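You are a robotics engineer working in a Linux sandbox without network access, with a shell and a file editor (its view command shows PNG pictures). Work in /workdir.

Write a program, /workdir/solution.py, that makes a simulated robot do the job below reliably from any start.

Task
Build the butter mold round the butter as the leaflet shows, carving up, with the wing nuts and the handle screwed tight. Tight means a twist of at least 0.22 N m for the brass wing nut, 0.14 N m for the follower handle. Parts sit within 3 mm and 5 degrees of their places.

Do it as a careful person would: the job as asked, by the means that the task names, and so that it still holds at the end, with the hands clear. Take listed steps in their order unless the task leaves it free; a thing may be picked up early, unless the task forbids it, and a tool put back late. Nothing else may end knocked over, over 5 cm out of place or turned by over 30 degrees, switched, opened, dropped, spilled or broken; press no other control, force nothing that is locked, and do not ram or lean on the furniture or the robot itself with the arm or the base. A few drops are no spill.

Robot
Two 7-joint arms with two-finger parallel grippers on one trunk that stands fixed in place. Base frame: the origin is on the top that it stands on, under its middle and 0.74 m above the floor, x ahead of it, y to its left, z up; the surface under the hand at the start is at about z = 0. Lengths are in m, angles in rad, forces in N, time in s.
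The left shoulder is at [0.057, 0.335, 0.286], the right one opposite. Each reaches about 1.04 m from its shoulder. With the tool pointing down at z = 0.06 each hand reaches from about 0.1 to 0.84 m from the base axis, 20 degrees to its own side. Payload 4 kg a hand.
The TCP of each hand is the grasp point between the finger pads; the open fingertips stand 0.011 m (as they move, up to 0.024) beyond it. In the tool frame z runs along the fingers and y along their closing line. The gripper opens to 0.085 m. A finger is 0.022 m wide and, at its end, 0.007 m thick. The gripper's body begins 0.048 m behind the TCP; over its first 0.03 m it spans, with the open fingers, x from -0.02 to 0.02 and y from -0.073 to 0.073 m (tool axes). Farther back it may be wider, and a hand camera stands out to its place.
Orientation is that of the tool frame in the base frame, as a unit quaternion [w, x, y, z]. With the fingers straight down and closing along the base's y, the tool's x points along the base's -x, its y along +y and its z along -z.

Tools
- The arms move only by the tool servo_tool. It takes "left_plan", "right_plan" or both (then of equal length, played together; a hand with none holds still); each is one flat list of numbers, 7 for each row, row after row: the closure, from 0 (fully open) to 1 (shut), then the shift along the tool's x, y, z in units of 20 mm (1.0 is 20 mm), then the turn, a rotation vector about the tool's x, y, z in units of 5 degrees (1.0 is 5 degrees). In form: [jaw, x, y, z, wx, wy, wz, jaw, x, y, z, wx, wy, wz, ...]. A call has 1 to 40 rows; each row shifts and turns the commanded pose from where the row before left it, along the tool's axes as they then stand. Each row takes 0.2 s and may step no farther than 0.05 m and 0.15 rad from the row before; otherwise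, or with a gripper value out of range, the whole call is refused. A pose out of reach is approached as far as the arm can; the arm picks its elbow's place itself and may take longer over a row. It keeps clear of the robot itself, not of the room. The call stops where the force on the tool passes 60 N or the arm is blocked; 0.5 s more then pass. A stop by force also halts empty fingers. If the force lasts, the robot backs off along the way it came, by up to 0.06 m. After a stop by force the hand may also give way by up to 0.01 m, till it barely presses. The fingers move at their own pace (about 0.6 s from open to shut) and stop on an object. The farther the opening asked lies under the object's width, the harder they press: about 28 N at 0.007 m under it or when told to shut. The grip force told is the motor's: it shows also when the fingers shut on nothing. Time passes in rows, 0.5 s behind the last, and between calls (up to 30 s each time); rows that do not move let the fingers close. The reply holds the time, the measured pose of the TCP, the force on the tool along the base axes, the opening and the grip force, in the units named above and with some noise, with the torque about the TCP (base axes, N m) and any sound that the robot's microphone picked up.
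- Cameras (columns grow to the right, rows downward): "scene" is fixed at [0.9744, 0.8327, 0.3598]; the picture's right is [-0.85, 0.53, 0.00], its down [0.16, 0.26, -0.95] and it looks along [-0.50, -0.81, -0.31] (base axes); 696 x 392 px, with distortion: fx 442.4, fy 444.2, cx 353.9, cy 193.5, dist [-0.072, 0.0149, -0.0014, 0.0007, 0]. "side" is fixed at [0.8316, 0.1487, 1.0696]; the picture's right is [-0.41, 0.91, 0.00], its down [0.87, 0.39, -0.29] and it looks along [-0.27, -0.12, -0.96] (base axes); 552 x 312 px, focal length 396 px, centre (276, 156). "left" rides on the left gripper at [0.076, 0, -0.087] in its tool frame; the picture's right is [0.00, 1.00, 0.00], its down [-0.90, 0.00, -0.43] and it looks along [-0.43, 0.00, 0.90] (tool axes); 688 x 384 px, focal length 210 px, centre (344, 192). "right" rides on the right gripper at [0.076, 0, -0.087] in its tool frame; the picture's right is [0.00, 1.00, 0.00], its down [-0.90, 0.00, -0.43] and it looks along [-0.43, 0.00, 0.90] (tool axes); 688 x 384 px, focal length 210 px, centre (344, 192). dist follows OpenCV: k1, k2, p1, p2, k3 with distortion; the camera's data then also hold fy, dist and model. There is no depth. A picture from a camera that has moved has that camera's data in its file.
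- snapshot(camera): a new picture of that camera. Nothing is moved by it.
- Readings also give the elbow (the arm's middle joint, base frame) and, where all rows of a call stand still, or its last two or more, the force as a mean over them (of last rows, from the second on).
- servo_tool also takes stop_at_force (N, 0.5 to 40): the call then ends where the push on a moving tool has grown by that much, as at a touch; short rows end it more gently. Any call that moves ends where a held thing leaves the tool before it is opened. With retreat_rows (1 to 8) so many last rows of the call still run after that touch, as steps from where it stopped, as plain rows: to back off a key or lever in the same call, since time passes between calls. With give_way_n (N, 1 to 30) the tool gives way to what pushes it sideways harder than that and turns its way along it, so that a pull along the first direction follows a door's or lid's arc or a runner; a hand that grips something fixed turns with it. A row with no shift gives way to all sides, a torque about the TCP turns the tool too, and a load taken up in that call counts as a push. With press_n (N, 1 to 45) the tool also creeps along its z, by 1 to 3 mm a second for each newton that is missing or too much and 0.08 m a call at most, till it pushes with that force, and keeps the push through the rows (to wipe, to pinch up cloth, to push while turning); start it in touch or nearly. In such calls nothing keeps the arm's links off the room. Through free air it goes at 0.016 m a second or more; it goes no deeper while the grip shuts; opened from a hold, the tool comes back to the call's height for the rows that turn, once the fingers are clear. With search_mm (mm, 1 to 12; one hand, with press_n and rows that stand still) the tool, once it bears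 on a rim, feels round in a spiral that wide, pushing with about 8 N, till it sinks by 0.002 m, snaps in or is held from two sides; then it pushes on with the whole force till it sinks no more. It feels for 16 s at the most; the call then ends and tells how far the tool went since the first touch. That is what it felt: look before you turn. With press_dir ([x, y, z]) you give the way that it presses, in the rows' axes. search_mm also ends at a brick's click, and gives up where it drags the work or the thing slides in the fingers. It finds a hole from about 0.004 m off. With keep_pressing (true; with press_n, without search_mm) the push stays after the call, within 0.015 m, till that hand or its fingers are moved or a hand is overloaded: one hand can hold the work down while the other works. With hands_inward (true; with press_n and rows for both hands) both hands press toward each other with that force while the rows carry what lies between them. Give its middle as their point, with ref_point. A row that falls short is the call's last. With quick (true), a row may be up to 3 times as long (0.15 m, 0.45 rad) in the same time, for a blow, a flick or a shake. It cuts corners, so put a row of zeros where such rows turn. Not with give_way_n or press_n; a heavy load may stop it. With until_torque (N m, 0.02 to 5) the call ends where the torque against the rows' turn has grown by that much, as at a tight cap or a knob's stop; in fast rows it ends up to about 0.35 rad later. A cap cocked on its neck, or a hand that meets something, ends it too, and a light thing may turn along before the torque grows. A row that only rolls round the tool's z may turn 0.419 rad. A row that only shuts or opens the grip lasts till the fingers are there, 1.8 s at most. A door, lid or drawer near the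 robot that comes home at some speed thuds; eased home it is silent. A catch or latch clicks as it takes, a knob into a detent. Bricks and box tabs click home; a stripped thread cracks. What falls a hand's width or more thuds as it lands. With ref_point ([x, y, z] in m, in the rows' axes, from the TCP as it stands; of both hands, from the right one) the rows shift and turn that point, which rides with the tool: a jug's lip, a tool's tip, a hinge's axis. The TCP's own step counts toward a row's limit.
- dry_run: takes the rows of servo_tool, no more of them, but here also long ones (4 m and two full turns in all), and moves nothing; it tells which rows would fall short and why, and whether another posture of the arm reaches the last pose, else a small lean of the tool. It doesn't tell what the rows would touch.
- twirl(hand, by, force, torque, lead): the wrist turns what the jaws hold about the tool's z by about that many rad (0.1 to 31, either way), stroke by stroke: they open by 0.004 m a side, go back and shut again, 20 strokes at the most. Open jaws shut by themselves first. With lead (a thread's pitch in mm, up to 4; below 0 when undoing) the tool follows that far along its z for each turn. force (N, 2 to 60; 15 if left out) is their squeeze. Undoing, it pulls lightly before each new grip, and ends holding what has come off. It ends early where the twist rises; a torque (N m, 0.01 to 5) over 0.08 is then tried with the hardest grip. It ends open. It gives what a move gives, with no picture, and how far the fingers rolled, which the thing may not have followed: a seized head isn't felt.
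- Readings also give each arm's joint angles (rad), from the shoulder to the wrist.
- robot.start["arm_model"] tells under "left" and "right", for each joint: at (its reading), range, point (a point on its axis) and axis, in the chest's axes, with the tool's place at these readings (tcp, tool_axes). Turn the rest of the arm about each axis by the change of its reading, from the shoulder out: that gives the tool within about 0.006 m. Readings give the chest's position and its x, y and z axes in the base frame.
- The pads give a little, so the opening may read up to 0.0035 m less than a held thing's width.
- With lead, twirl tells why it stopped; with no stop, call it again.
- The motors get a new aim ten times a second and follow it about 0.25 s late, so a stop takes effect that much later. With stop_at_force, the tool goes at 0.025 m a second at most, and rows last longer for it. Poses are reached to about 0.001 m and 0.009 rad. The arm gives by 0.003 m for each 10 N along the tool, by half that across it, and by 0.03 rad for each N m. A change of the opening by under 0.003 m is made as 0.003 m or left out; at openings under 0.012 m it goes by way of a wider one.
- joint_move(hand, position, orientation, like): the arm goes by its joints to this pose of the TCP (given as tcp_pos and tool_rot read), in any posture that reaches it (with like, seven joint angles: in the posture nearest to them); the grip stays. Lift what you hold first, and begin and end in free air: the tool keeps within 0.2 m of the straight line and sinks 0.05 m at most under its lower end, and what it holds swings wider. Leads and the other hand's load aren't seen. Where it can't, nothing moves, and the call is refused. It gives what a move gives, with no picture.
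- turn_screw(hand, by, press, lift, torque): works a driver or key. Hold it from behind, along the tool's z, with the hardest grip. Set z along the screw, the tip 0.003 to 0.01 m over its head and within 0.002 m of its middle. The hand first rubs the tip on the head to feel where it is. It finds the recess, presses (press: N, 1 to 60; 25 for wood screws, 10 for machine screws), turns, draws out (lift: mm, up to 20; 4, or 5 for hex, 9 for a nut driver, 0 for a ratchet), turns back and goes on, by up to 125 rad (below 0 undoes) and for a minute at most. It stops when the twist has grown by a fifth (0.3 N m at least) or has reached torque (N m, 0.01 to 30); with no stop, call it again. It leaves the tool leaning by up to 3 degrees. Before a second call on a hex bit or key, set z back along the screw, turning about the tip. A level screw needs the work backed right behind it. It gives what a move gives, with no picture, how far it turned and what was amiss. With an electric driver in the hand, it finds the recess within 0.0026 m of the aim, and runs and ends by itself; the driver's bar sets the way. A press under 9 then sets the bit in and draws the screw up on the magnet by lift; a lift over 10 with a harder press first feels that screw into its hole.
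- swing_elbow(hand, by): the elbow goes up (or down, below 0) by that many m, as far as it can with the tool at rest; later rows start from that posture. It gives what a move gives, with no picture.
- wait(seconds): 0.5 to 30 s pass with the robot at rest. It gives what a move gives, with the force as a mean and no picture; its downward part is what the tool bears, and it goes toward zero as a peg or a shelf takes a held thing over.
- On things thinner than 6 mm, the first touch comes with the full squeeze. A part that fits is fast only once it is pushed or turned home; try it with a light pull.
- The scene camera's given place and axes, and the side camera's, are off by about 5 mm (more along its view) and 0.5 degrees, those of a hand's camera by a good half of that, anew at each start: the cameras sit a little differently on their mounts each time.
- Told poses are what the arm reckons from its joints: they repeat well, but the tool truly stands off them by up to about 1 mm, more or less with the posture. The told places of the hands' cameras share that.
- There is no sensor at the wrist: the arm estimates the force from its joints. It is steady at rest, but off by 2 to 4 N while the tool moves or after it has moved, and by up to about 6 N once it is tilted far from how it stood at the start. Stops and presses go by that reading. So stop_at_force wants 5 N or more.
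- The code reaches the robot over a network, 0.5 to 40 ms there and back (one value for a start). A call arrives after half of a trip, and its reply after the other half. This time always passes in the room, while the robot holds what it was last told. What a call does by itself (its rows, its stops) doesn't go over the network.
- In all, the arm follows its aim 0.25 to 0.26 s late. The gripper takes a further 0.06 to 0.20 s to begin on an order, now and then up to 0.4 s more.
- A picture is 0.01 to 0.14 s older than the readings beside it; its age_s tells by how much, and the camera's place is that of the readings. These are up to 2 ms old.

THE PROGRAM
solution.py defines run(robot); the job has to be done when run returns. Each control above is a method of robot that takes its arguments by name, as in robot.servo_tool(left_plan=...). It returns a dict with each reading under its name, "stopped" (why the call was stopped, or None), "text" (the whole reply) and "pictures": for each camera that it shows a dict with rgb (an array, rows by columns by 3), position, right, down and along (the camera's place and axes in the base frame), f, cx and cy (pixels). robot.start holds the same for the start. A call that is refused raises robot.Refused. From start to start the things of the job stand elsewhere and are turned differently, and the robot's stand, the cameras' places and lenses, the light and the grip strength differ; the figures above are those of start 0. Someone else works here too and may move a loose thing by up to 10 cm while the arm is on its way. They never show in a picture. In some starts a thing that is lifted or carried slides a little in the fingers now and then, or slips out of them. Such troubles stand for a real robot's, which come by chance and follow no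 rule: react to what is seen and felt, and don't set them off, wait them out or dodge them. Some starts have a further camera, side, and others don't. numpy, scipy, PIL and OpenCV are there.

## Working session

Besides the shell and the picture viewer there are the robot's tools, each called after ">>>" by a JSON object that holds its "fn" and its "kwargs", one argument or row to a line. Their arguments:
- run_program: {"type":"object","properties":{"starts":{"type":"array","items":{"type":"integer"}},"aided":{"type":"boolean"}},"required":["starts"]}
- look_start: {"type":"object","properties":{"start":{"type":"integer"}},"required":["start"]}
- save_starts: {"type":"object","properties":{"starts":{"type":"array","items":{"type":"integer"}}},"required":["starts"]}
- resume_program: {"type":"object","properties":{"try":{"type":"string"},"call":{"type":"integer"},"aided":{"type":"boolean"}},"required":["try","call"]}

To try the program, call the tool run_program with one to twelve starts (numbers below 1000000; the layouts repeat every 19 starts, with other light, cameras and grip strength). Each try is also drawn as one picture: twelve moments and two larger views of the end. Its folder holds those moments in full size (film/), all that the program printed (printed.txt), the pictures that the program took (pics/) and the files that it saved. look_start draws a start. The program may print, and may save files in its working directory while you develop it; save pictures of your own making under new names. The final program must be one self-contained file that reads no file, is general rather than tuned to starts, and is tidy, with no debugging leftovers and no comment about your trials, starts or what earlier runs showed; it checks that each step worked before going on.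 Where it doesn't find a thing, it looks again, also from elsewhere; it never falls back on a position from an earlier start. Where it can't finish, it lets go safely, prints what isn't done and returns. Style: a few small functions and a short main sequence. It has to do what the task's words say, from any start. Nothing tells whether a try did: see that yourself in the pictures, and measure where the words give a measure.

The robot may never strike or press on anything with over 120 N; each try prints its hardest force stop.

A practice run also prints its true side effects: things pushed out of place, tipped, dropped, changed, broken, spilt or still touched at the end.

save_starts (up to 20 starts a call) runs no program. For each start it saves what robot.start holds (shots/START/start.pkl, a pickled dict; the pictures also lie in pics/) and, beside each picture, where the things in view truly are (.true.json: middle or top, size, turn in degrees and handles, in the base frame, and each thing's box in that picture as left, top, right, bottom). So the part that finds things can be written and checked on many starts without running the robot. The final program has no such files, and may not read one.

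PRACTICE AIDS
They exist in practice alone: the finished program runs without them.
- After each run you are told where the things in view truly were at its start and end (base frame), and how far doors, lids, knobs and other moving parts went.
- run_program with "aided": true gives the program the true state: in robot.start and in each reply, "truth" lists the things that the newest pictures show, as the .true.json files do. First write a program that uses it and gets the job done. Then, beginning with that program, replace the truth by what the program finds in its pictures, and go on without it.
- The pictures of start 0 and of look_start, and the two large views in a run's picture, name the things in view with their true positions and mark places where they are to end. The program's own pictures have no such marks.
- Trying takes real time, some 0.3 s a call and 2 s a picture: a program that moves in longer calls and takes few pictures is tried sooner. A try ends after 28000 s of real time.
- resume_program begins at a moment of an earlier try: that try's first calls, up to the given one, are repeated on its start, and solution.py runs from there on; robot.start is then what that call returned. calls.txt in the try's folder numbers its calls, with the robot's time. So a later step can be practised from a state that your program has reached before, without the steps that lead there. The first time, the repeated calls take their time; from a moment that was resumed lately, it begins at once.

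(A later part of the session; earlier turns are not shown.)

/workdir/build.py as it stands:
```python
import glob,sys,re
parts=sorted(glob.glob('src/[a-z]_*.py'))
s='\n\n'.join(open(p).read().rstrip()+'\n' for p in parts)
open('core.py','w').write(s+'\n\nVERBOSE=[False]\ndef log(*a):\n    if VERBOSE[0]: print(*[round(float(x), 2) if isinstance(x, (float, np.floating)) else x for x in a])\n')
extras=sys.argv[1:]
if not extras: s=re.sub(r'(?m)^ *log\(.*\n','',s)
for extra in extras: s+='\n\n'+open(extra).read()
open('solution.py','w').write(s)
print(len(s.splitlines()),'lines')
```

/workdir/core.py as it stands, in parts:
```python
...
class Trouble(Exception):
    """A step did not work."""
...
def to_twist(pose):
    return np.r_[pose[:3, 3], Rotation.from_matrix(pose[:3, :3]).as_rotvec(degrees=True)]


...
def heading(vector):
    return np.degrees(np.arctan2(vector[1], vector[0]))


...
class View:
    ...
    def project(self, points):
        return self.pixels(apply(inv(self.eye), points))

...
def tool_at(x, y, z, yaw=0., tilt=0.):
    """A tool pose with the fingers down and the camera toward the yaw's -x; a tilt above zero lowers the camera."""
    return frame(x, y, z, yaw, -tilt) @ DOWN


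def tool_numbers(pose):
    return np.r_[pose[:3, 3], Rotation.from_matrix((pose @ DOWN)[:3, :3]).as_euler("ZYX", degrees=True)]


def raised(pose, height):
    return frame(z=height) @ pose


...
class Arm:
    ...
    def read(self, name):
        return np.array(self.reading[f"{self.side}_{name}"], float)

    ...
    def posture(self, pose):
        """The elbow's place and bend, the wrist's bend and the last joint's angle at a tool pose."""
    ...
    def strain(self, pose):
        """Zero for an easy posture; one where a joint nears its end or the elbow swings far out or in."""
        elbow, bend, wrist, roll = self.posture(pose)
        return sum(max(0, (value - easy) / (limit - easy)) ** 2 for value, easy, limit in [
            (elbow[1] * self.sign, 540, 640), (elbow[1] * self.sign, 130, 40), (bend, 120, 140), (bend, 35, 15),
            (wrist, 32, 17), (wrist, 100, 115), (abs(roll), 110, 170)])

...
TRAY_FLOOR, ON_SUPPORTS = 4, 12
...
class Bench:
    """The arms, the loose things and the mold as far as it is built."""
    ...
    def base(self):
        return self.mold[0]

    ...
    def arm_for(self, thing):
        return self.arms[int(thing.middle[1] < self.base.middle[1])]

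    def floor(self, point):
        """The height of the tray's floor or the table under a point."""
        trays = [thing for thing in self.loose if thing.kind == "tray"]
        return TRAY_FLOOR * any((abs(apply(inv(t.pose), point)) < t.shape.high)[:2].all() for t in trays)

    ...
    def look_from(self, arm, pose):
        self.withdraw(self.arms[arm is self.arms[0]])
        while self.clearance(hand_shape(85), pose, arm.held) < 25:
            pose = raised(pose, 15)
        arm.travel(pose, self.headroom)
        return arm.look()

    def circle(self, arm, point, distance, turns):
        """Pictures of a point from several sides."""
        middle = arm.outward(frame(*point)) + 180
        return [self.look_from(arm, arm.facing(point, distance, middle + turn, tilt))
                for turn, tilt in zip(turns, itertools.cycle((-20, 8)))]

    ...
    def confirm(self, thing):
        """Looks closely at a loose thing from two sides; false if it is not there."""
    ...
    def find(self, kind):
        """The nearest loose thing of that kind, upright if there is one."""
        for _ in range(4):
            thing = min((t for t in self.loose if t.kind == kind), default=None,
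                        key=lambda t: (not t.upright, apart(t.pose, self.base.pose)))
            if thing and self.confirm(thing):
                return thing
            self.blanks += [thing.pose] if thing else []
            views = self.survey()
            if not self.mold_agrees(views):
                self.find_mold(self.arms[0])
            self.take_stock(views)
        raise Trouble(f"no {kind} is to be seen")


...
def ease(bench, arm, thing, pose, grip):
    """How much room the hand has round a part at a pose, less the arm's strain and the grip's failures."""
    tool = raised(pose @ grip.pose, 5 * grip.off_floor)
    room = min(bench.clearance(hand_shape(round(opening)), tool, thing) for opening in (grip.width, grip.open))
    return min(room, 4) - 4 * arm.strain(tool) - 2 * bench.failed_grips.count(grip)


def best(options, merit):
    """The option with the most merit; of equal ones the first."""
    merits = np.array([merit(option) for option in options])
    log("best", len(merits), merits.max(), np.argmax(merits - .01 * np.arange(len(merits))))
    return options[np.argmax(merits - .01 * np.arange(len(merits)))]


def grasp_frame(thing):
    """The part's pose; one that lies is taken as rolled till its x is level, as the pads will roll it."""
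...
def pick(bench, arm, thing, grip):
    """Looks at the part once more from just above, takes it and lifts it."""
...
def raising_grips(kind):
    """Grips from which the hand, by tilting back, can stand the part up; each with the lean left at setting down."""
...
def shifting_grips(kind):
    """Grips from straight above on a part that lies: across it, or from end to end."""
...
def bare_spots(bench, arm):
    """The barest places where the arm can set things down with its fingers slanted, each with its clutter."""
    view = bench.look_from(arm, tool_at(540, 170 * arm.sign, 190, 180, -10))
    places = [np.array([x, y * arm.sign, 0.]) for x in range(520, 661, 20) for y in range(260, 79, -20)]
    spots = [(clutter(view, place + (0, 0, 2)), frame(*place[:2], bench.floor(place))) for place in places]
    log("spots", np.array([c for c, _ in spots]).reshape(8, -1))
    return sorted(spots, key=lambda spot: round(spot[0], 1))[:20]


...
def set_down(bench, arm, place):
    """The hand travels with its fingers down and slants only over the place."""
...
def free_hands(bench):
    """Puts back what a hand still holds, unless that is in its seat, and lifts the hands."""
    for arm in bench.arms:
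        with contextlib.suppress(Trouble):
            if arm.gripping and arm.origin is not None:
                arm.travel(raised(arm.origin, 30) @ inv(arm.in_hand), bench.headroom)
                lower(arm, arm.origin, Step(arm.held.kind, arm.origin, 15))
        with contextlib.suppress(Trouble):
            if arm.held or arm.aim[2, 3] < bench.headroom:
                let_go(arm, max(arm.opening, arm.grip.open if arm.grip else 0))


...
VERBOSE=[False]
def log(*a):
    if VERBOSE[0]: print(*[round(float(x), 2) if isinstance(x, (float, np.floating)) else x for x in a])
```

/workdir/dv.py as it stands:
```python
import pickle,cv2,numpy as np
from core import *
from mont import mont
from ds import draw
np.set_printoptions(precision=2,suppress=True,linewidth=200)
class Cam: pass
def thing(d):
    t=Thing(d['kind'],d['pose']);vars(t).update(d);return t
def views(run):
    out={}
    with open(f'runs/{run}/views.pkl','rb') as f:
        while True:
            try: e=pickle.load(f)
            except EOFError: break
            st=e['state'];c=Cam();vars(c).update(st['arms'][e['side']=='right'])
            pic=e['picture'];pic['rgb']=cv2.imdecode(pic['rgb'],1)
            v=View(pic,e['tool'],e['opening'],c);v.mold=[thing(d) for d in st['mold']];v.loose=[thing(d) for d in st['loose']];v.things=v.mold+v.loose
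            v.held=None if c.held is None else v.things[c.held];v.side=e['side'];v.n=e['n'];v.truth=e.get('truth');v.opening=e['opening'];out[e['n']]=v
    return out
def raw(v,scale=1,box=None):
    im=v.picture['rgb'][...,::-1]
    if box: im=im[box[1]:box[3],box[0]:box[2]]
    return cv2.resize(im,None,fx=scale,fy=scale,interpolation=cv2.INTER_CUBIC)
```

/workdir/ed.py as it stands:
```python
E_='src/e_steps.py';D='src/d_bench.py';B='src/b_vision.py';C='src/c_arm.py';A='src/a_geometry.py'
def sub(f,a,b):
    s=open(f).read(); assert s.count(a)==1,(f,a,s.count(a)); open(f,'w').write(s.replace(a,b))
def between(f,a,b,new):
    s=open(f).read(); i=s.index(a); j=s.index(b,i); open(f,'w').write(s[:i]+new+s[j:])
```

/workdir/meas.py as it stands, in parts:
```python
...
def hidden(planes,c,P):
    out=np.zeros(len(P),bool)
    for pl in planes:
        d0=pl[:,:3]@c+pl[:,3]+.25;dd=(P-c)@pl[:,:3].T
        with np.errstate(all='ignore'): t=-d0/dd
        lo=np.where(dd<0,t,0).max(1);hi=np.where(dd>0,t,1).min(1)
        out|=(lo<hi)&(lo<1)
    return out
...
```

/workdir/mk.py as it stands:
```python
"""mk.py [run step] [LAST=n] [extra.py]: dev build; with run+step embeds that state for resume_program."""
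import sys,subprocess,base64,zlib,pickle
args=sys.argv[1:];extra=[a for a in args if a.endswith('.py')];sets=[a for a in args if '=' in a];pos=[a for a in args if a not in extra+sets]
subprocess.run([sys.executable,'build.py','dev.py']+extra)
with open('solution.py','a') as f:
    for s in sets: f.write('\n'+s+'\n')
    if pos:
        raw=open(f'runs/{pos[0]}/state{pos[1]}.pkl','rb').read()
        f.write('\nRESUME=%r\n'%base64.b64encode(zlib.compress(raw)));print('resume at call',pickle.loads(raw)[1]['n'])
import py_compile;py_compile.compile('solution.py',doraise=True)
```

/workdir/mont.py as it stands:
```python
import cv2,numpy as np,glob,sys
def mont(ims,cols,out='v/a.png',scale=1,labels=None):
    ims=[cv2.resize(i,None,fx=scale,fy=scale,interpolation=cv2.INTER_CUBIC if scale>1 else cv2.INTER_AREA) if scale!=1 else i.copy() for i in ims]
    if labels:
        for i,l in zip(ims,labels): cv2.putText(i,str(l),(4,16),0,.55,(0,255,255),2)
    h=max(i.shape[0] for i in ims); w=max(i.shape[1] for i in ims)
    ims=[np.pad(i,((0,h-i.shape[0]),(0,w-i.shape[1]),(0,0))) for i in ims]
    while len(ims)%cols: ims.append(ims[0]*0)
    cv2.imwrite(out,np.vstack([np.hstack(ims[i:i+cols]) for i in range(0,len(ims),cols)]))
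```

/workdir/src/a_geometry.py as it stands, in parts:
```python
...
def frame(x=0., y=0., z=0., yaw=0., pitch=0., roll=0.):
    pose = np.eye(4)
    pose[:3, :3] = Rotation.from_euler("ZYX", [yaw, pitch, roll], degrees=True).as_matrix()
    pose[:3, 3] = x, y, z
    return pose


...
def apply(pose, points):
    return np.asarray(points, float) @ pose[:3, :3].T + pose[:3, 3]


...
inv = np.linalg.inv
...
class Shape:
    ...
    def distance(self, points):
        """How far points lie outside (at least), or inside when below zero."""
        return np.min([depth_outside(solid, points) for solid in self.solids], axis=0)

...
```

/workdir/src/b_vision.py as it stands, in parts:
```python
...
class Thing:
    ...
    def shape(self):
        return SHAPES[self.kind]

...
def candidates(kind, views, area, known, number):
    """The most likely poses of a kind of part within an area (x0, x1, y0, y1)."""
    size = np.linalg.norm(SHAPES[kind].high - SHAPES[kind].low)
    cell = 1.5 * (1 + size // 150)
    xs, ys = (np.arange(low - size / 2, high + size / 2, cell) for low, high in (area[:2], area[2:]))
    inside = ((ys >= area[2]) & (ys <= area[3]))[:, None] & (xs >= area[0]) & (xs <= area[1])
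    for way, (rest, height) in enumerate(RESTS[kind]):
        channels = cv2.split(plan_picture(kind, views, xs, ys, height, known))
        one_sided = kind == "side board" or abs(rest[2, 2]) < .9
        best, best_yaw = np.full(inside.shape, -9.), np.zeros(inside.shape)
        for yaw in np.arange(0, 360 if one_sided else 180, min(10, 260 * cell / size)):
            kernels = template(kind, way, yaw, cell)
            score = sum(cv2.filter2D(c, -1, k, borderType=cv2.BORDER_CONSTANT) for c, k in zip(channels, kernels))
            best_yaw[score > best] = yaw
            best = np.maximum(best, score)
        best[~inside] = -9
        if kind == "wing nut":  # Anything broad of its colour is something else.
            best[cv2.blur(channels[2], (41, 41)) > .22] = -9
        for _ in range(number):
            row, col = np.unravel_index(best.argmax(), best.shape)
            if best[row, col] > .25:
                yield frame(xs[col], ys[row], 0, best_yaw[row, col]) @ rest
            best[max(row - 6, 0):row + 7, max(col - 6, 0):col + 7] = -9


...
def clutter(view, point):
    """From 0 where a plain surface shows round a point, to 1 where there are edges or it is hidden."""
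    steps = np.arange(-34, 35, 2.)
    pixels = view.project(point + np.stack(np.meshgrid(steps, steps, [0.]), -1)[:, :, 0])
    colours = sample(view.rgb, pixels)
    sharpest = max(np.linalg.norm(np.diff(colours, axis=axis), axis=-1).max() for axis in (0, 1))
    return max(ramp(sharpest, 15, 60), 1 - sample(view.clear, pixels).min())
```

```bash
cd /workdir && python - <<'E'
from ed import *
sub(B,"(41, 41)) > .22]","(41, 41)) > .3]")
sub(D,'''            if thing and self.confirm(thing):
                return thing
''','''            with contextlib.suppress(Trouble):
                if thing and self.confirm(thing):
                    return thing
''')
sub(E_,'''    places = [np.array([x, y * arm.sign, 0.]) for x in range(520, 661, 20) for y in range(260, 79, -20)]
    spots = [(clutter(view, place + (0, 0, 2)), frame(*place[:2], bench.floor(place))) for place in places]
    log("spots", np.array([c for c, _ in spots]).reshape(8, -1))
''','''    places = [np.array([x, y * arm.sign, 0.]) for x in range(520, 661, 20) for y in range(300, 79, -20)]
    spots = [(clutter(view, place + (0, 0, 2)), frame(*place[:2], bench.floor(place))) for place in places
             if bench.base.shape.distance(apply(inv(bench.base.pose), [place]))[0] > 90]
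''')
E
sed -n 61,66p src/a_geometry.py; sed -n 122,140p src/a_geometry.py; grep -h "set down at" runs/025*/log.txt runs/023*/log.txt | sed 's/  */ /g' | cut -c1-250
```

```text
def apart(a, b):
    """The level distance between two poses."""
    return np.linalg.norm(a[:2, 3] - b[:2, 3])


                count = max(1, int(np.linalg.norm(b - a) / spacing))
                for t in (np.arange(count) + .5) / count:
                    yield a + t * (b - a), unit(b - a), normals[i], normals[j]

    def distance(self, points):
        """How far points lie outside (at least), or inside when below zero."""
        return np.min([depth_outside(solid, points) for solid in self.solids], axis=0)

    def hides(self, eye, points):
        hidden = np.zeros(len(points), bool)
        for solid in self.solids:
            slope = (points - eye) @ solid[:, :3].T
            cut = -(solid[:, :3] @ eye + solid[:, 3] + .35) / np.where(slope == 0, 1e-9, slope)
            hidden |= np.where(slope < 0, cut, 0).max(1) < np.where(slope >= 0, cut, 1).min(1, initial=1)
        return hidden


def depth_outside(solid, points):
    return (points @ solid[:, :3].T + solid[:, 3]).max(1)
422 740 set down at 0.0 [640. 200. 6.46 20. 0. 0. ] [640. 210.25 26.3 90. 60. -0. ] (array([387.33, 592.55, 328.36]), np.float64(68.80273916788893), np.float64(56.65446317699633), np.float64(105.57759175759242))
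583 1010 set down at 0.0 [620. 260. 16.49 38.84 93.77 105.92] [641.7 273.22 32.89 135. 0. -6.96] (array([379.21, 261.28, 546.74]), np.float64(79.8791173959562), np.float64(44.46829369596773), np.float64(36.346437949320844))
605 1046 set down at 0.0 [640. 200. 3.82 0. 0. 0. ] [640. 212.5 49.58 90. 55. -0. ] (array([387.09, 581.33, 373.18]), np.float64(71.31746930993737), np.float64(55.41418397184281), np.float64(101.95144994796911))
493 901 set down at 1.0 [540. 80. 2.84 23. 0. 0. ] [540. 88.16 24.63 90. 60. -0. ] (array([394.3 , 580.05, 344.48]), np.float64(96.67483399624707), np.float64(28.322548169123888), np.float64(102.03054117460239))
674 1232 set down at 0.0 [580. 260. 3.82 0. 0. 0. ] [580. 272.5 49.58 90. 55. -0. ] (array([335.07, 632.77, 392.06]), np.float64(81.81228091059799), np.float64(54.56355293518723), np.float64(106.79154748191164))
503 835 set down at 0.0 [580. 140. 6.46 20. 0. 0. ] [580. 151.62 22.54 90. 60. -0. ] (array([380.53, 598.75, 340.8 ]), np.float64(86.38380995466633), np.float64(41.034996151940916), np.float64(104.62448604644099))
706 1131 set down at 0.0 [560. 260. 16.88 39.62 95.66 104.61] [573.39 281.88 35.47 135. 0. -5.12] (array([349.81, 273.3 , 582.14]), np.float64(94.41402806770887), np.float64(37.34345211126552), np.float64(37.04196423453619))
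728 1168 set down at 0.01 [600. 140. 3.82 0. 0. 0. ] [600. 152.5 49.58 90. 55. -0. ] (array([388.45, 574.08, 387.1 ]), np.float64(84.02388691514147), np.float64(43.05615970146354), np.float64(99.30719239825615))
```

```bash
cd /workdir && python - <<'E'
from ed import *
between(E_,"def bare_spots(bench, arm):","def set_down(bench, arm, place):",'''def bare_place(bench, arm, attitudes):
    """A place clear of the mold and of clutter where the arm can set down what it holds in one of the attitudes."""
    view = bench.look_from(arm, tool_at(540, 190 * arm.sign, 200, 180, -10))
    ways = []
    for x, y in itertools.product(range(460, 681, 20), range(340 * arm.sign, 0, -20 * arm.sign)):
        spot = np.array([x, y, bench.floor((x, y, 0))])
        if bench.base.shape.distance(apply(inv(bench.base.pose), [spot]))[0] > 90:
            mess = clutter(view, spot, 24) + clutter(view, spot, 36)
            ways += [(mess, frame(*spot) @ attitude) for attitude in attitudes]
    ways.sort(key=lambda way: way[0] + arm.strain(way[1] @ arm.grip.pose))
    mess, place = best(ways[:40], lambda way: ease(bench, arm, arm.held, raised(way[1], 5), arm.grip) - 4 * way[0])
    log("set down at", mess, to_twist(place), tool_numbers(place @ arm.grip.pose), arm.posture(place @ arm.grip.pose))
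    return place


def set_right(bench, thing):
    """Stands up a part that lies; where the hand has no room for that, lays it on a bare spot first."""
    if thing.kind not in ("wing nut", "handle"):
        raise Trouble(f"the {thing.kind} has fallen over")
    arm, lying = bench.arm_for(thing), grasp_frame(thing)
    grip, lean = best(raising_grips(thing.kind), lambda way: ease(bench, arm, thing, lying, way[0]) - way[1] / 40)
    attitudes = [frame(yaw=90 - turn * arm.sign, roll=lean) for turn in (90, 70, 50)]
    if ease(bench, arm, thing, lying, grip) < 1:
        grip = best(shifting_grips(thing.kind), lambda grip: ease(bench, arm, thing, lying, grip))
        attitudes = [frame(yaw=turn * arm.sign - heading(lying[:, 2])) @ frame(*-lying[:3, 3]) @ lying for turn in (45, 15, 75)]
    attitudes = [raised(attitude, -apply(attitude, thing.shape.points)[:, 2].min()) for attitude in attitudes]
    pick(bench, arm, thing, grip)
    set_down(bench, arm, bare_place(bench, arm, attitudes))


''')
between(B,"def clutter(view, point):","    colours = sample",'''def clutter(view, point, reach):
    """From 0 where a plain surface shows round a point, to 1 where there are edges or it is hidden."""
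    steps = np.arange(-reach, reach + 1, 2.)
    pixels = view.project(point + np.stack(np.meshgrid(steps, steps, [0.]), -1)[:, :, 0])
''')
E
python build.py; cat > t_spot.py <<'E'
from dv import *
import core,time,types
class R: 
    start={'pictures':{s:dict(position=np.zeros(3),right=[1,0,0],down=[0,1,0],along=[0,0,1]) for s in('left','right')},**{s+'_tcp_pos':[.5,0,.3] for s in('left','right')},**{s+'_tool_rot':[0,0,1,0] for s in('left','right')}}
core.VERBOSE[0]=True
for run,n in (('025_start102',493),('025_start102',674),('025_start101',422),('025_start101',583),('023_start10',503)):
    v=views(run)[n];b=Bench(R());b.mold,b.loose=v.mold,v.loose;arm=b.arms[0];b.look_from=lambda a,p:v
    kind='wing nut' if n in(493,422,503) else 'handle';arm.held=[t for t in b.loose if t.kind==kind][0];arm.grip,lean=raising_grips(kind)[0]
    att=[frame(yaw=90-turn,roll=lean) for turn in (90,70,50)];att=[raised(a,-apply(a,arm.held.shape.points)[:,2].min()) for a in att]
    t=time.time();p=bare_place(b,arm,att);print(time.time()-t)
    im=raw(v,1).copy();cv2.circle(im,tuple(v.project(p[:3,3]).astype(int).tolist()),8,(0,0,255),2);cv2.imwrite(f'v/s{n}.png',im)
cv2.imwrite('v/a.png',np.vstack([np.hstack([cv2.imread(f'v/s{n}.png') for n in r]) for r in ((493,674),(422,583))]))
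E
python t_spot.py
```

```text
1333 lines
best 40 2.85 0
set down at 0.29 [680.    20.     2.46  20.     0.     0.  ] [680.    31.62  18.54  90.    60.    -0.  ] (array([454.34, 472.6 , 306.58]), np.float64(61.47814338569292), np.float64(46.43058153576141), np.float64(97.31139682609526))
1.0062124729156494
best 40 2.77 0
set down at 0.31 [680.    20.    -0.18   0.     0.     0.  ] [680.    32.5   45.58  90.    55.    -0.  ] (array([453.4 , 459.06, 354.66]), np.float64(63.33583019251846), np.float64(46.232914352551184), np.float64(92.15443549203647))
0.9653892517089844
best 40 2.49 0
set down at 0.38 [680.    80.     2.46  20.     0.     0.  ] [680.    91.62  18.54  90.    60.    -0.  ] (array([439.51, 509.38, 308.74]), np.float64(61.63617538440619), np.float64(51.051936160953524), np.float64(100.00734862378613))
1.1184775829315186
best 40 3.31 0
set down at 0.0 [640.   200.     3.82   0.     0.     0.  ] [640.   212.5   49.58  90.    55.    -0.  ] (array([387.09, 581.33, 373.18]), np.float64(71.31746930993737), np.float64(55.41418397184281), np.float64(101.95144994796911))
1.0767014026641846
best 40 2.9 0
set down at 0.27 [620.    40.     2.46  20.     0.     0.  ] [620.    51.62  18.54  90.    60.    -0.  ] (array([432.58, 521.32, 324.3 ]), np.float64(78.19919464511237), np.float64(37.18930353328489), np.float64(99.0757988754071))
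1.127774953842163
```

View /workdir/v/a.png

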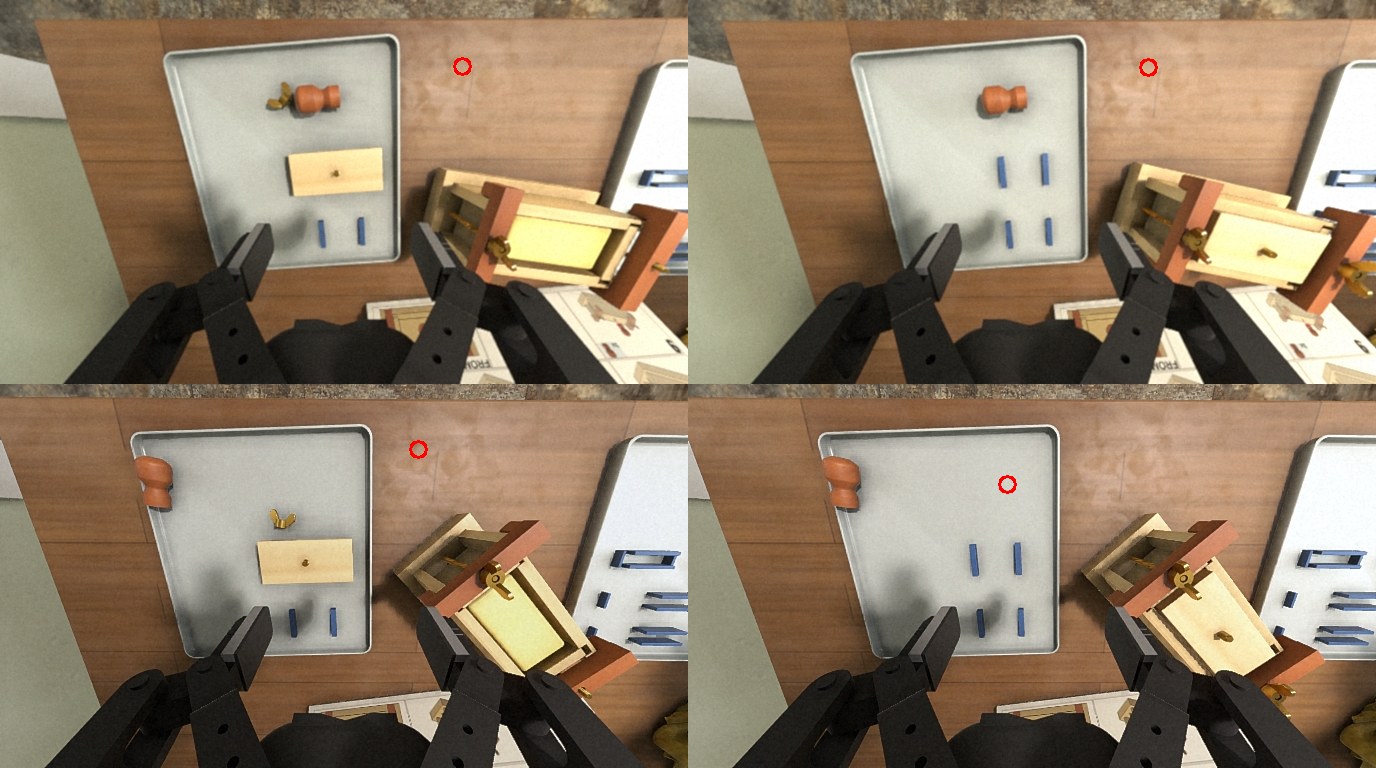

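```bash
cd /workdir && cat > t_strain.py <<'E'
from dv import *
exec(open('t_spot.py').read().split('core.VERBOSE')[0])
arm=Bench(R()).arms[0]
for kind in ('wing nut',):
  grip,lean=raising_grips(kind)[0]
  for turn in (130,110,90,70,50):
    print(kind,turn)
    for y in (340,300,260,200):
        print('  ',y,[ '%.1f(%d,%d,%d)'%(arm.strain(t:=frame(x,y,6,90-turn,roll=lean)@grip.pose),arm.posture(t)[0][1],arm.posture(t)[1],arm.posture(t)[2]) for x in (460,520,580,640)])
E
python t_strain.py
```

```text
wing nut 130
   340 ['0.4(572,62,95)', '0.4(539,41,106)', '7.3(459,0,130)', '7.2(450,0,130)']
   300 ['0.3(563,65,90)', '0.2(530,46,101)', '4.6(453,7,124)', '6.7(430,0,128)']
   260 ['0.2(552,68,86)', '0.1(519,50,97)', '1.7(456,19,115)', '6.2(409,0,126)']
   200 ['0.1(530,71,80)', '0.1(497,53,91)', '0.5(440,26,107)', '5.5(378,0,123)']
wing nut 110
   340 ['1.3(650,77,77)', '0.8(625,63,84)', '0.3(587,43,95)', '4.8(487,0,119)']
   300 ['1.1(642,82,71)', '0.6(617,67,79)', '0.2(580,49,89)', '0.7(512,19,105)']
   260 ['0.9(632,85,66)', '0.5(606,71,74)', '0.1(571,54,83)', '0.1(512,28,98)']
   200 ['0.6(612,89,58)', '0.2(586,75,67)', '0.0(552,59,76)', '0.0(498,36,90)']
wing nut 90
   340 ['2.8(705,94,56)', '2.2(687,83,61)', '1.5(662,69,67)', '0.8(628,53,75)']
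   300 ['2.5(698,99,49)', '2.0(679,87,55)', '1.3(655,74,61)', '0.7(621,59,69)']
   260 ['2.3(689,103,43)', '1.7(670,91,49)', '1.1(645,78,56)', '0.5(612,63,64)']
   200 ['1.7(671,107,34)', '1.2(650,96,40)', '0.7(625,83,48)', '0.3(592,68,56)']
wing nut 70
   340 ['3.9(736,111,31)', '3.4(724,102,35)', '2.8(707,92,39)', '2.1(685,80,44)']
   300 ['3.9(731,116,24)', '3.2(717,106,28)', '2.5(699,96,33)', '1.9(676,84,38)']
   260 ['4.5(724,120,16)', '3.3(708,110,21)', '2.3(688,100,26)', '1.6(664,88,32)']
   200 ['6.1(705,125,4)', '4.1(687,115,11)', '2.5(666,104,17)', '1.3(641,92,24)']
wing nut 50
   340 ['8.4(750,128,2)', '7.4(742,120,4)', '6.1(728,111,8)', '4.6(710,101,12)']
   300 ['7.6(747,133,6)', '7.5(735,124,3)', '7.5(719,115,0)', '5.5(699,105,6)']
   260 ['5.8(739,137,16)', '5.3(723,128,12)', '5.6(705,118,6)', '6.5(684,108,0)']
   200 ['4.1(710,141,32)', '3.0(693,132,24)', '2.8(674,121,17)', '3.5(653,111,9)']
```

```bash
cd /workdir && python - <<'E'
from ed import *
sub(E_,"for turn in (90, 70, 50)]","for turn in (105, 90, 120)]")
sub(E_,"mess = clutter(view, spot, 24) + clutter(view, spot, 36)","mess = clutter(view, spot, 24) + clutter(view, spot, 36) + (spot[2] < TRAY_FLOOR)")
sub(E_,"range(460, 681, 20)","range(460, 661, 20)")
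E
sed -i 's/(90,70,50)/(105,90,120)/' t_spot.py; python build.py; python t_spot.py | grep "set down" | sed 's/np.float64//g'; python mk.py
```

```text
1333 lines
set down at 0.0 [560.   300.     6.46  19.54  -5.24 -29.69] [565.81 310.06  22.54  60.    60.    -0.  ] (array([418.37, 548.85, 316.34]), (43.387989904789556), (98.67446198061977), (127.25089024734676))
set down at 0.0 [640.   280.     3.82   0.     0.   -15.  ] [643.24 292.07  49.58  75.    55.    -0.  ] (array([415.43, 549.58, 338.19]), (43.008489201443496), (87.90282710865117), (113.98769970286472))
set down at 0.0 [640.   320.     6.46  19.89  -2.62 -14.85] [643.01 331.23  22.54  75.    60.    -0.  ] (array([418.29, 551.05, 280.14]), (29.287227032444914), (98.64199728627057), (118.05377718317881))
set down at 0.0 [640.   200.     3.82   0.     0.   -15.  ] [643.24 212.07  49.58  75.    55.    -0.  ] (array([427.3 , 525.43, 348.08]), (50.71066478365752), (78.2629241078264), (109.56815064320594))
set down at 0.0 [580.   140.     6.46  19.89  -2.62 -14.85] [583.01 151.23  22.54  75.    60.    -0.  ] (array([417.  , 548.24, 332.59]), (68.68542691323889), (63.43571807033834), (110.47509826454264))
1417 lines
```

>>> {"fn": "run_program", "kwargs": {
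  "starts": [122,104,106,107,108,109,110,111],
  "aided": true
}}

```text
start 122: the program ran to its end; ended at 316 s after 162 calls; force stops 0; side effects: none; picture: runs/026_start122/film.png
truly, at the start (base frame, m): mold base middle [0.51, 0.0, 0.062], turned 27.0 degrees; carved plate middle [0.435, 0.225, 0.018], turned 90.0 degrees; butter block middle [0.643, -0.306, 0.03], turned 87.0 degrees; side board middle [0.444, -0.294, 0.046], turned 87.0 degrees; end board middle [0.555, -0.361, 0.039], turned 87.0 degrees; yoke middle [0.475, 0.332, 0.02], turned 90.0 degrees; side board middle [0.499, -0.297, 0.046], turned 87.0 degrees; end board middle [0.562, -0.241, 0.039], turned 87.0 degrees; yoke middle [0.516, 0.449, 0.016], turned -77.0 degrees; follower board middle [0.53, 0.225, 0.025], turned 90.0 degrees; brass wing nut middle [0.63, 0.195, 0.014], turned 90.0 degrees; brass wing nut middle [0.631, 0.418, 0.015], turned -45.0 degrees; follower handle middle [0.595, 0.33, 0.019], turned 48.0 degrees; butter mold leaflet middle [0.245, -0.04, 0.133], turned 88.0 degrees; enamel tray middle [0.535, 0.28, 0.008], turned 90.0 degrees; enamel tray middle [0.554, -0.301, 0.01], turned 87.0 degrees
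truly, at the end (base frame, m): mold base middle [0.51, 0.0, 0.062], turned 27.0 degrees; carved plate middle [0.509, 0.0, 0.036], turned -153.0 degrees; butter block middle [0.641, -0.306, 0.03], turned 88.0 degrees; side board middle [0.444, -0.294, 0.046], turned 87.0 degrees; end board middle [0.555, -0.361, 0.039], turned 87.0 degrees; yoke middle [0.475, 0.332, 0.02], turned 90.0 degrees; side board middle [0.499, -0.297, 0.046], turned 87.0 degrees; end board middle [0.562, -0.241, 0.039], turned 87.0 degrees; yoke middle [0.516, 0.449, 0.016], turned -77.0 degrees; follower board middle [0.53, 0.225, 0.025], turned 90.0 degrees; brass wing nut middle [0.63, 0.195, 0.014], turned 90.0 degrees; brass wing nut middle [0.631, 0.418, 0.015], turned -45.0 degrees; follower handle middle [0.596, 0.329, 0.019], turned -10.0 degrees; enamel tray middle [0.554, -0.301, 0.01], turned 87.0 degrees; enamel tray middle [0.535, 0.28, 0.008], turned 90.0 degrees; yellow t-shirt middle [0.213, -0.487, 0.034], its own corners (two of the hem, then the upper outer ends) [[0.213, -0.417, 0.002], [0.213, -0.474, 0.001], [0.119, -0.515, 0.001], [0.295, -0.427, 0.005]], the middle of its top edge [0.208, -0.578, 0.002], 21% lying open
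Setback: the fingers did not close on the butter.
Setback: the butter slipped out.
Setback: the fingers did not close on the butter.
Setback: the fingers did not close on the butter.
Setback: the fingers did not close on the butter.
FAILED Trouble('the butter could not be added')
[]

start 104: the program ran to its end; ended at 1295 s after 744 calls; force stops 0; side effects: none; picture: runs/026_start104/film.png
truly, at the start (base frame, m): mold base middle [0.498, -0.028, 0.062], turned -7.0 degrees; carved plate middle [0.435, 0.225, 0.018], turned 90.0 degrees; butter block middle [0.655, -0.262, 0.03], turned 105.0 degrees; side board middle [0.454, -0.287, 0.046], turned 88.0 degrees; end board middle [0.567, -0.35, 0.039], turned 88.0 degrees; yoke middle [0.632, 0.438, 0.018], turned 25.0 degrees; side board middle [0.508, -0.288, 0.046], turned 88.0 degrees; end board middle [0.57, -0.23, 0.039], turned 88.0 degrees; yoke middle [0.481, 0.365, 0.02], turned -97.0 degrees; follower board middle [0.53, 0.225, 0.025], turned 90.0 degrees; brass wing nut middle [0.63, 0.195, 0.014], turned 90.0 degrees; brass wing nut middle [0.564, 0.435, 0.008], turned 164.0 degrees; follower handle middle [0.594, 0.281, 0.019], turned -61.0 degrees; enamel tray middle [0.563, -0.29, 0.01], turned 88.0 degrees; enamel tray middle [0.535, 0.28, 0.008], turned 90.0 degrees; butter mold leaflet middle [0.23, -0.049, 0.133], turned 90.0 degrees
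truly, at the end (base frame, m): mold base middle [0.498, -0.029, 0.062], turned -7.0 degrees; carved plate middle [0.498, -0.029, 0.036], turned 172.0 degrees; butter block middle [0.499, -0.03, 0.068], turned 172.0 degrees; side board middle [0.494, -0.064, 0.058], turned -7.0 degrees; end board middle [0.564, -0.038, 0.065], turned 83.0 degrees; yoke middle [0.58, -0.04, 0.1], turned -7.0 degrees; side board middle [0.503, 0.005, 0.058], turned 173.0 degrees; end board middle [0.432, -0.02, 0.065], turned 83.0 degrees; yoke middle [0.415, -0.018, 0.1], turned 174.0 degrees; follower board middle [0.497, -0.029, 0.107], turned 172.0 degrees; brass wing nut middle [0.416, -0.019, 0.126], turned -171.0 degrees; brass wing nut middle [0.581, -0.04, 0.126], turned 12.0 degrees; follower handle middle [0.497, -0.029, 0.137], turned -75.0 degrees; enamel tray middle [0.563, -0.29, 0.01], turned 88.0 degrees; enamel tray middle [0.535, 0.28, 0.008], turned 90.0 degrees; yellow t-shirt middle [0.213, -0.487, 0.034], its own corners (two of the hem, then the upper outer ends) [[0.213, -0.417, 0.002], [0.213, -0.474, 0.001], [0.119, -0.515, 0.001], [0.295, -0.427, 0.005]], the middle of its top edge [0.208, -0.578, 0.002], 21% lying open
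[]

start 106: the program ran to its end; ended at 649 s after 364 calls; force stops 0; side effects: none; picture: runs/026_start106/film.png
truly, at the start (base frame, m): mold base middle [0.542, -0.081, 0.062], turned -26.0 degrees; carved plate middle [0.435, 0.125, 0.018], turned 90.0 degrees; butter block middle [0.635, -0.366, 0.03], turned 99.0 degrees; side board middle [0.437, -0.397, 0.046], turned 99.0 degrees; end board middle [0.56, -0.438, 0.039], turned 99.0 degrees; yoke middle [0.475, 0.232, 0.02], turned 90.0 degrees; side board middle [0.491, -0.388, 0.046], turned 99.0 degrees; end board middle [0.542, -0.32, 0.039], turned 99.0 degrees; yoke middle [0.595, 0.293, 0.02], turned 79.0 degrees; follower board middle [0.53, 0.125, 0.025], turned 90.0 degrees; brass wing nut middle [0.63, 0.095, 0.014], turned 90.0 degrees; brass wing nut middle [0.511, 0.347, 0.008], turned 88.0 degrees; follower handle middle [0.602, 0.185, 0.019], turned 68.0 degrees; enamel tray middle [0.535, 0.18, 0.008], turned 90.0 degrees; enamel tray middle [0.546, -0.38, 0.01], turned 99.0 degrees; butter mold leaflet middle [0.241, -0.106, 0.133], turned 93.0 degrees
truly, at the end (base frame, m): mold base middle [0.542, -0.081, 0.062], turned -26.0 degrees; carved plate middle [0.542, -0.081, 0.036], turned 155.0 degrees; butter block middle [0.543, -0.08, 0.068], turned 154.0 degrees; side board middle [0.527, -0.113, 0.058], turned -26.0 degrees; end board middle [0.602, -0.11, 0.065], turned 64.0 degrees; yoke middle [0.467, -0.045, 0.1], turned -26.0 degrees; side board middle [0.557, -0.05, 0.058], turned 154.0 degrees; end board middle [0.482, -0.053, 0.065], turned 64.0 degrees; yoke middle [0.596, 0.293, 0.02], turned 78.0 degrees; follower board middle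 [0.53, 0.125, 0.025], turned 90.0 degrees; brass wing nut middle [0.63, 0.095, 0.014], turned 90.0 degrees; brass wing nut middle [0.511, 0.347, 0.008], turned 88.0 degrees; follower handle middle [0.598, 0.187, 0.019], turned 137.0 degrees; enamel tray middle [0.546, -0.38, 0.01], turned 99.0 degrees; enamel tray middle [0.535, 0.18, 0.008], turned 90.0 degrees; yellow t-shirt middle [0.213, -0.587, 0.034], its own corners (two of the hem, then the upper outer ends) [[0.213, -0.517, 0.002], [0.213, -0.574, 0.001], [0.119, -0.615, 0.001], [0.295, -0.527, 0.005]], the middle of its top edge [0.207, -0.678, 0.002], 21% lying open
Setback: the left arm fell short.
Setback: the left arm fell short.
Setback: the left arm fell short.
Setback: the left arm fell short.
Setback: the left arm fell short.
FAILED Trouble('the yoke could not be added')
[]

start 107: the program ran to its end; ended at 1210 s after 686 calls; force stops 0; side effects: none; picture: runs/026_start107/film.png
truly, at the start (base frame, m): mold base middle [0.557, -0.011, 0.062], turned 30.0 degrees; carved plate middle [0.435, 0.225, 0.018], turned 90.0 degrees; butter block middle [0.647, -0.285, 0.03], turned 93.0 degrees; side board middle [0.447, -0.295, 0.046], turned 93.0 degrees; end board middle [0.565, -0.349, 0.039], turned 93.0 degrees; yoke middle [0.475, 0.332, 0.02], turned 90.0 degrees; side board middle [0.502, -0.292, 0.046], turned 93.0 degrees; end board middle [0.559, -0.229, 0.039], turned 93.0 degrees; yoke middle [0.565, 0.442, 0.018], turned -165.0 degrees; follower board middle [0.53, 0.225, 0.025], turned 90.0 degrees; brass wing nut middle [0.63, 0.195, 0.014], turned 90.0 degrees; brass wing nut middle [0.506, 0.393, 0.012], turned -172.0 degrees; follower handle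 middle [0.624, 0.26, 0.019], turned 0.0 degrees; enamel tray middle [0.557, -0.289, 0.01], turned 93.0 degrees; butter mold leaflet middle [0.229, -0.002, 0.133], turned 86.0 degrees; enamel tray middle [0.535, 0.28, 0.008], turned 90.0 degrees
truly, at the end (base frame, m): mold base middle [0.559, -0.011, 0.062], turned 30.0 degrees; carved plate middle [0.559, -0.011, 0.036], turned -150.0 degrees; butter block middle [0.56, -0.01, 0.068], turned -150.0 degrees; side board middle [0.542, 0.019, 0.058], turned -150.0 degrees; end board middle [0.502, -0.043, 0.065], turned 120.0 degrees; yoke middle [0.631, 0.03, 0.1], turned 30.0 degrees; side board middle [0.577, -0.041, 0.058], turned 29.0 degrees; end board middle [0.618, 0.021, 0.065], turned 119.0 degrees; yoke middle [0.487, -0.052, 0.1], turned -150.0 degrees; follower board middle [0.561, -0.01, 0.107], turned -151.0 degrees; brass wing nut middle [0.631, 0.03, 0.126], turned -144.0 degrees; brass wing nut middle [0.487, -0.052, 0.126], turned 11.0 degrees; follower handle middle [0.561, -0.01, 0.137], turned -123.0 degrees; enamel tray middle [0.557, -0.289, 0.01], turned 93.0 degrees; enamel tray middle [0.534, 0.28, 0.008], turned 90.0 degrees; yellow t-shirt middle [0.213, -0.487, 0.034], its own corners (two of the hem, then the upper outer ends) [[0.213, -0.417, 0.002], [0.213, -0.474, 0.001], [0.119, -0.515, 0.001], [0.295, -0.427, 0.005]], the middle of its top edge [0.208, -0.578, 0.002], 21% lying open
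[]

start 108: the program ran to its end; ended at 1151 s after 656 calls; force stops 0; side effects: none; picture: runs/026_start108/film.png
truly, at the start (base frame, m): mold base middle [0.458, -0.01, 0.062], turned 114.0 degrees; carved plate middle [0.435, 0.225, 0.018], turned 90.0 degrees; butter block middle [0.638, -0.304, 0.03], turned 84.0 degrees; side board middle [0.432, -0.307, 0.046], turned 94.0 degrees; end board middle [0.551, -0.359, 0.039], turned 94.0 degrees; yoke middle [0.475, 0.332, 0.02], turned 90.0 degrees; side board middle [0.487, -0.303, 0.046], turned 94.0 degrees; end board middle [0.543, -0.239, 0.039], turned 94.0 degrees; yoke middle [0.475, 0.382, 0.02], turned 90.0 degrees; follower board middle [0.53, 0.225, 0.025], turned 90.0 degrees; brass wing nut middle [0.63, 0.195, 0.014], turned 90.0 degrees; brass wing nut middle [0.597, 0.276, 0.012], turned -30.0 degrees; follower handle middle [0.626, 0.456, 0.015], turned 100.0 degrees; butter mold leaflet middle [0.237, -0.041, 0.133], turned 88.0 degrees; enamel tray middle [0.535, 0.28, 0.008], turned 90.0 degrees; enamel tray middle [0.542, -0.299, 0.01], turned 94.0 degrees
truly, at the end (base frame, m): mold base middle [0.459, -0.013, 0.062], turned 114.0 degrees; carved plate middle [0.459, -0.014, 0.036], turned 113.0 degrees; butter block middle [0.46, -0.014, 0.068], turned 114.0 degrees; side board middle [0.427, -0.027, 0.058], turned -66.0 degrees; end board middle [0.485, -0.074, 0.065], turned -156.0 degrees; yoke middle [0.426, 0.063, 0.1], turned 114.0 degrees; side board middle [0.491, 0.001, 0.058], turned 114.0 degrees; end board middle [0.433, 0.048, 0.065], turned -157.0 degrees; yoke middle [0.492, -0.089, 0.1], turned -66.0 degrees; follower board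 middle [0.459, -0.013, 0.107], turned 113.0 degrees; brass wing nut middle [0.426, 0.063, 0.126], turned -147.0 degrees; brass wing nut middle [0.492, -0.089, 0.126], turned 14.0 degrees; follower handle middle [0.459, -0.013, 0.137], turned -139.0 degrees; enamel tray middle [0.542, -0.299, 0.01], turned 94.0 degrees; enamel tray middle [0.535, 0.28, 0.008], turned 90.0 degrees; yellow t-shirt middle [0.213, -0.486, 0.034], its own corners (two of the hem, then the upper outer ends) [[0.213, -0.417, 0.002], [0.213, -0.474, 0.001], [0.12, -0.515, 0.001], [0.295, -0.427, 0.005]], the middle of its top edge [0.208, -0.577, 0.002], 21% lying open
[]

start 109: the program ran to its end; ended at 1839 s after 999 calls; force stops 0; side effects: none; picture: runs/026_start109/film.png
truly, at the start (base frame, m): mold base middle [0.459, 0.045, 0.062], turned -120.0 degrees; carved plate middle [0.435, 0.275, 0.018], turned 90.0 degrees; butter block middle [0.632, -0.259, 0.03], turned -100.0 degrees; side board middle [0.411, -0.252, 0.046], turned 93.0 degrees; end board middle [0.529, -0.306, 0.039], turned 93.0 degrees; yoke middle [0.613, 0.5, 0.016], turned 86.0 degrees; side board middle [0.466, -0.249, 0.046], turned 93.0 degrees; end board middle [0.523, -0.186, 0.039], turned 93.0 degrees; yoke middle [0.422, 0.432, 0.018], turned 70.0 degrees; follower board middle [0.53, 0.275, 0.025], turned 90.0 degrees; brass wing nut middle [0.63, 0.245, 0.014], turned 90.0 degrees; brass wing nut middle [0.577, 0.382, 0.012], turned -125.0 degrees; follower handle middle [0.523, 0.41, 0.019], turned -68.0 degrees; enamel tray middle [0.535, 0.33, 0.008], turned 90.0 degrees; butter mold leaflet middle [0.236, -0.016, 0.133], turned 91.0 degrees; enamel tray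 middle [0.521, -0.246, 0.01], turned 93.0 degrees
truly, at the end (base frame, m): mold base middle [0.461, 0.046, 0.062], turned -120.0 degrees; carved plate middle [0.461, 0.046, 0.036], turned 60.0 degrees; butter block middle [0.462, 0.048, 0.068], turned 60.0 degrees; side board middle [0.431, 0.064, 0.058], turned -120.0 degrees; end board middle [0.427, -0.01, 0.065], turned 150.0 degrees; yoke middle [0.42, -0.026, 0.1], turned 61.0 degrees; side board middle [0.491, 0.029, 0.058], turned 60.0 degrees; end board middle [0.493, 0.105, 0.065], turned -30.0 degrees; yoke middle [0.502, 0.119, 0.1], turned 61.0 degrees; follower board middle [0.462, 0.048, 0.107], turned 59.0 degrees; brass wing nut middle [0.502, 0.118, 0.126], turned -146.0 degrees; brass wing nut middle [0.419, -0.026, 0.126], turned -164.0 degrees; follower handle middle [0.462, 0.048, 0.137], turned -122.0 degrees; enamel tray middle [0.537, 0.33, 0.008], turned 90.0 degrees; enamel tray middle [0.521, -0.246, 0.01], turned 93.0 degrees; yellow t-shirt middle [0.213, -0.436, 0.034], its own corners (two of the hem, then the upper outer ends) [[0.213, -0.367, 0.002], [0.213, -0.424, 0.001], [0.12, -0.465, 0.001], [0.295, -0.377, 0.005]], the middle of its top edge [0.208, -0.527, 0.002], 21% lying open
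Setback: the fingers did not close on the end board.
Setback: the end board is not where it was.
Setback: the end board is not where it was.
Setback: the end board is not where it was.
Setback: the left arm stopped in row 4 (left hand): the held thing left the tool; the commanded pose is now the measured one.
Setback: the wing nut is not where it was.
Setback: the left arm stopped in row 19 (left hand): the held thing left the tool; the commanded pose is now the measured one.
[]

start 110: the program ran to its end; ended at 1850 s after 894 calls; force stops 0; side effects: none; picture: runs/026_start110/film.png
truly, at the start (base frame, m): mold base middle [0.468, 0.031, 0.062], turned 57.0 degrees; carved plate middle [0.385, 0.275, 0.018], turned 90.0 degrees; butter block middle [0.575, -0.31, 0.03], turned 110.0 degrees; side board middle [0.375, -0.25, 0.046], turned 90.0 degrees; end board middle [0.49, -0.31, 0.039], turned 90.0 degrees; yoke middle [0.425, 0.382, 0.02], turned 90.0 degrees; side board middle [0.43, -0.25, 0.046], turned 90.0 degrees; end board middle [0.49, -0.19, 0.039], turned 90.0 degrees; yoke middle [0.425, 0.432, 0.02], turned 90.0 degrees; follower board middle [0.48, 0.275, 0.025], turned 90.0 degrees; brass wing nut middle [0.58, 0.245, 0.014], turned 90.0 degrees; brass wing nut middle [0.582, 0.355, 0.012], turned 69.0 degrees; follower handle middle [0.514, 0.505, 0.015], turned 79.0 degrees; enamel tray middle [0.485, 0.33, 0.008], turned 90.0 degrees; enamel tray middle [0.485, -0.25, 0.01], turned 90.0 degrees; butter mold leaflet middle [0.186, -0.018, 0.133], turned 85.0 degrees
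truly, at the end (base frame, m): mold base middle [0.466, 0.027, 0.062], turned 56.0 degrees; carved plate middle [0.467, 0.028, 0.036], turned 56.0 degrees; butter block middle [0.467, 0.028, 0.068], turned -124.0 degrees; side board middle [0.438, 0.047, 0.058], turned -124.0 degrees; end board middle [0.43, -0.029, 0.065], turned 146.0 degrees; yoke middle [0.513, 0.097, 0.1], turned 57.0 degrees; side board middle [0.496, 0.008, 0.058], turned 56.0 degrees; end board middle [0.504, 0.083, 0.065], turned 146.0 degrees; yoke middle [0.42, -0.042, 0.1], turned 56.0 degrees; follower board middle [0.482, 0.276, 0.025], turned 90.0 degrees; brass wing nut middle [0.513, 0.096, 0.126], turned -146.0 degrees; brass wing nut middle [0.42, -0.042, 0.131], turned 155.0 degrees; follower handle middle [0.514, 0.505, 0.015], turned 79.0 degrees; enamel tray middle [0.486, 0.331, 0.008], turned 90.0 degrees; enamel tray middle [0.484, -0.25, 0.01], turned 90.0 degrees; yellow t-shirt middle [0.163, -0.437, 0.034], its own corners (two of the hem, then the upper outer ends) [[0.163, -0.367, 0.002], [0.163, -0.424, 0.001], [0.069, -0.465, 0.001], [0.245, -0.377, 0.005]], the middle of its top edge [0.158, -0.528, 0.002], 21% lying open
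Setback: the wing nut came off its stud.
Setback: no wing nut is to be seen.
Setback: no wing nut is to be seen.
Setback: no wing nut is to be seen.
Setback: no wing nut is to be seen.
FAILED Trouble('the wing nut could not be added')
[]

start 111: the program ran to its end; ended at 1272 s after 714 calls; force stops 0; side effects: none; picture: runs/026_start111/film.png
truly, at the start (base frame, m): mold base middle [0.547, 0.003, 0.062], turned -177.0 degrees; carved plate middle [0.435, 0.225, 0.018], turned 90.0 degrees; butter block middle [0.608, -0.25, 0.03], turned -64.0 degrees; side board middle [0.425, -0.3, 0.046], turned 90.0 degrees; end board middle [0.54, -0.36, 0.039], turned 90.0 degrees; yoke middle [0.475, 0.332, 0.02], turned 90.0 degrees; side board middle [0.48, -0.3, 0.046], turned 90.0 degrees; end board middle [0.54, -0.24, 0.039], turned 90.0 degrees; yoke middle [0.643, 0.431, 0.018], turned 124.0 degrees; follower board middle [0.53, 0.225, 0.025], turned 90.0 degrees; brass wing nut middle [0.63, 0.195, 0.014], turned 90.0 degrees; brass wing nut middle [0.606, 0.286, 0.012], turned -115.0 degrees; follower handle middle [0.645, 0.351, 0.019], turned 0.0 degrees; butter mold leaflet middle [0.229, -0.034, 0.133], turned 83.0 degrees; enamel tray middle [0.535, -0.3, 0.01], turned 90.0 degrees; enamel tray middle [0.535, 0.28, 0.008], turned 90.0 degrees
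truly, at the end (base frame, m): mold base middle [0.551, 0.002, 0.062], turned -179.0 degrees; carved plate middle [0.551, 0.002, 0.036], turned -178.0 degrees; butter block middle [0.552, 0.002, 0.068], turned 1.0 degrees; side board middle [0.55, 0.037, 0.058], turned -179.0 degrees; end board middle [0.485, 0.001, 0.065], turned 91.0 degrees; yoke middle [0.634, 0.004, 0.1], turned 2.0 degrees; side board middle [0.552, -0.033, 0.058], turned 1.0 degrees; end board middle [0.617, 0.003, 0.065], turned 91.0 degrees; yoke middle [0.469, -0.001, 0.1], turned 1.0 degrees; follower board middle [0.551, 0.002, 0.107], turned -180.0 degrees; brass wing nut middle [0.634, 0.004, 0.126], turned -145.0 degrees; brass wing nut middle [0.468, 0.0, 0.126], turned 18.0 degrees; follower handle middle [0.551, 0.002, 0.137], turned -74.0 degrees; enamel tray middle [0.535, -0.3, 0.01], turned 90.0 degrees; enamel tray middle [0.536, 0.279, 0.008], turned 90.0 degrees; yellow t-shirt middle [0.213, -0.486, 0.034], its own corners (two of the hem, then the upper outer ends) [[0.213, -0.417, 0.002], [0.213, -0.474, 0.001], [0.12, -0.515, 0.001], [0.295, -0.427, 0.005]], the middle of its top edge [0.208, -0.577, 0.002], 21% lying open
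[]
```

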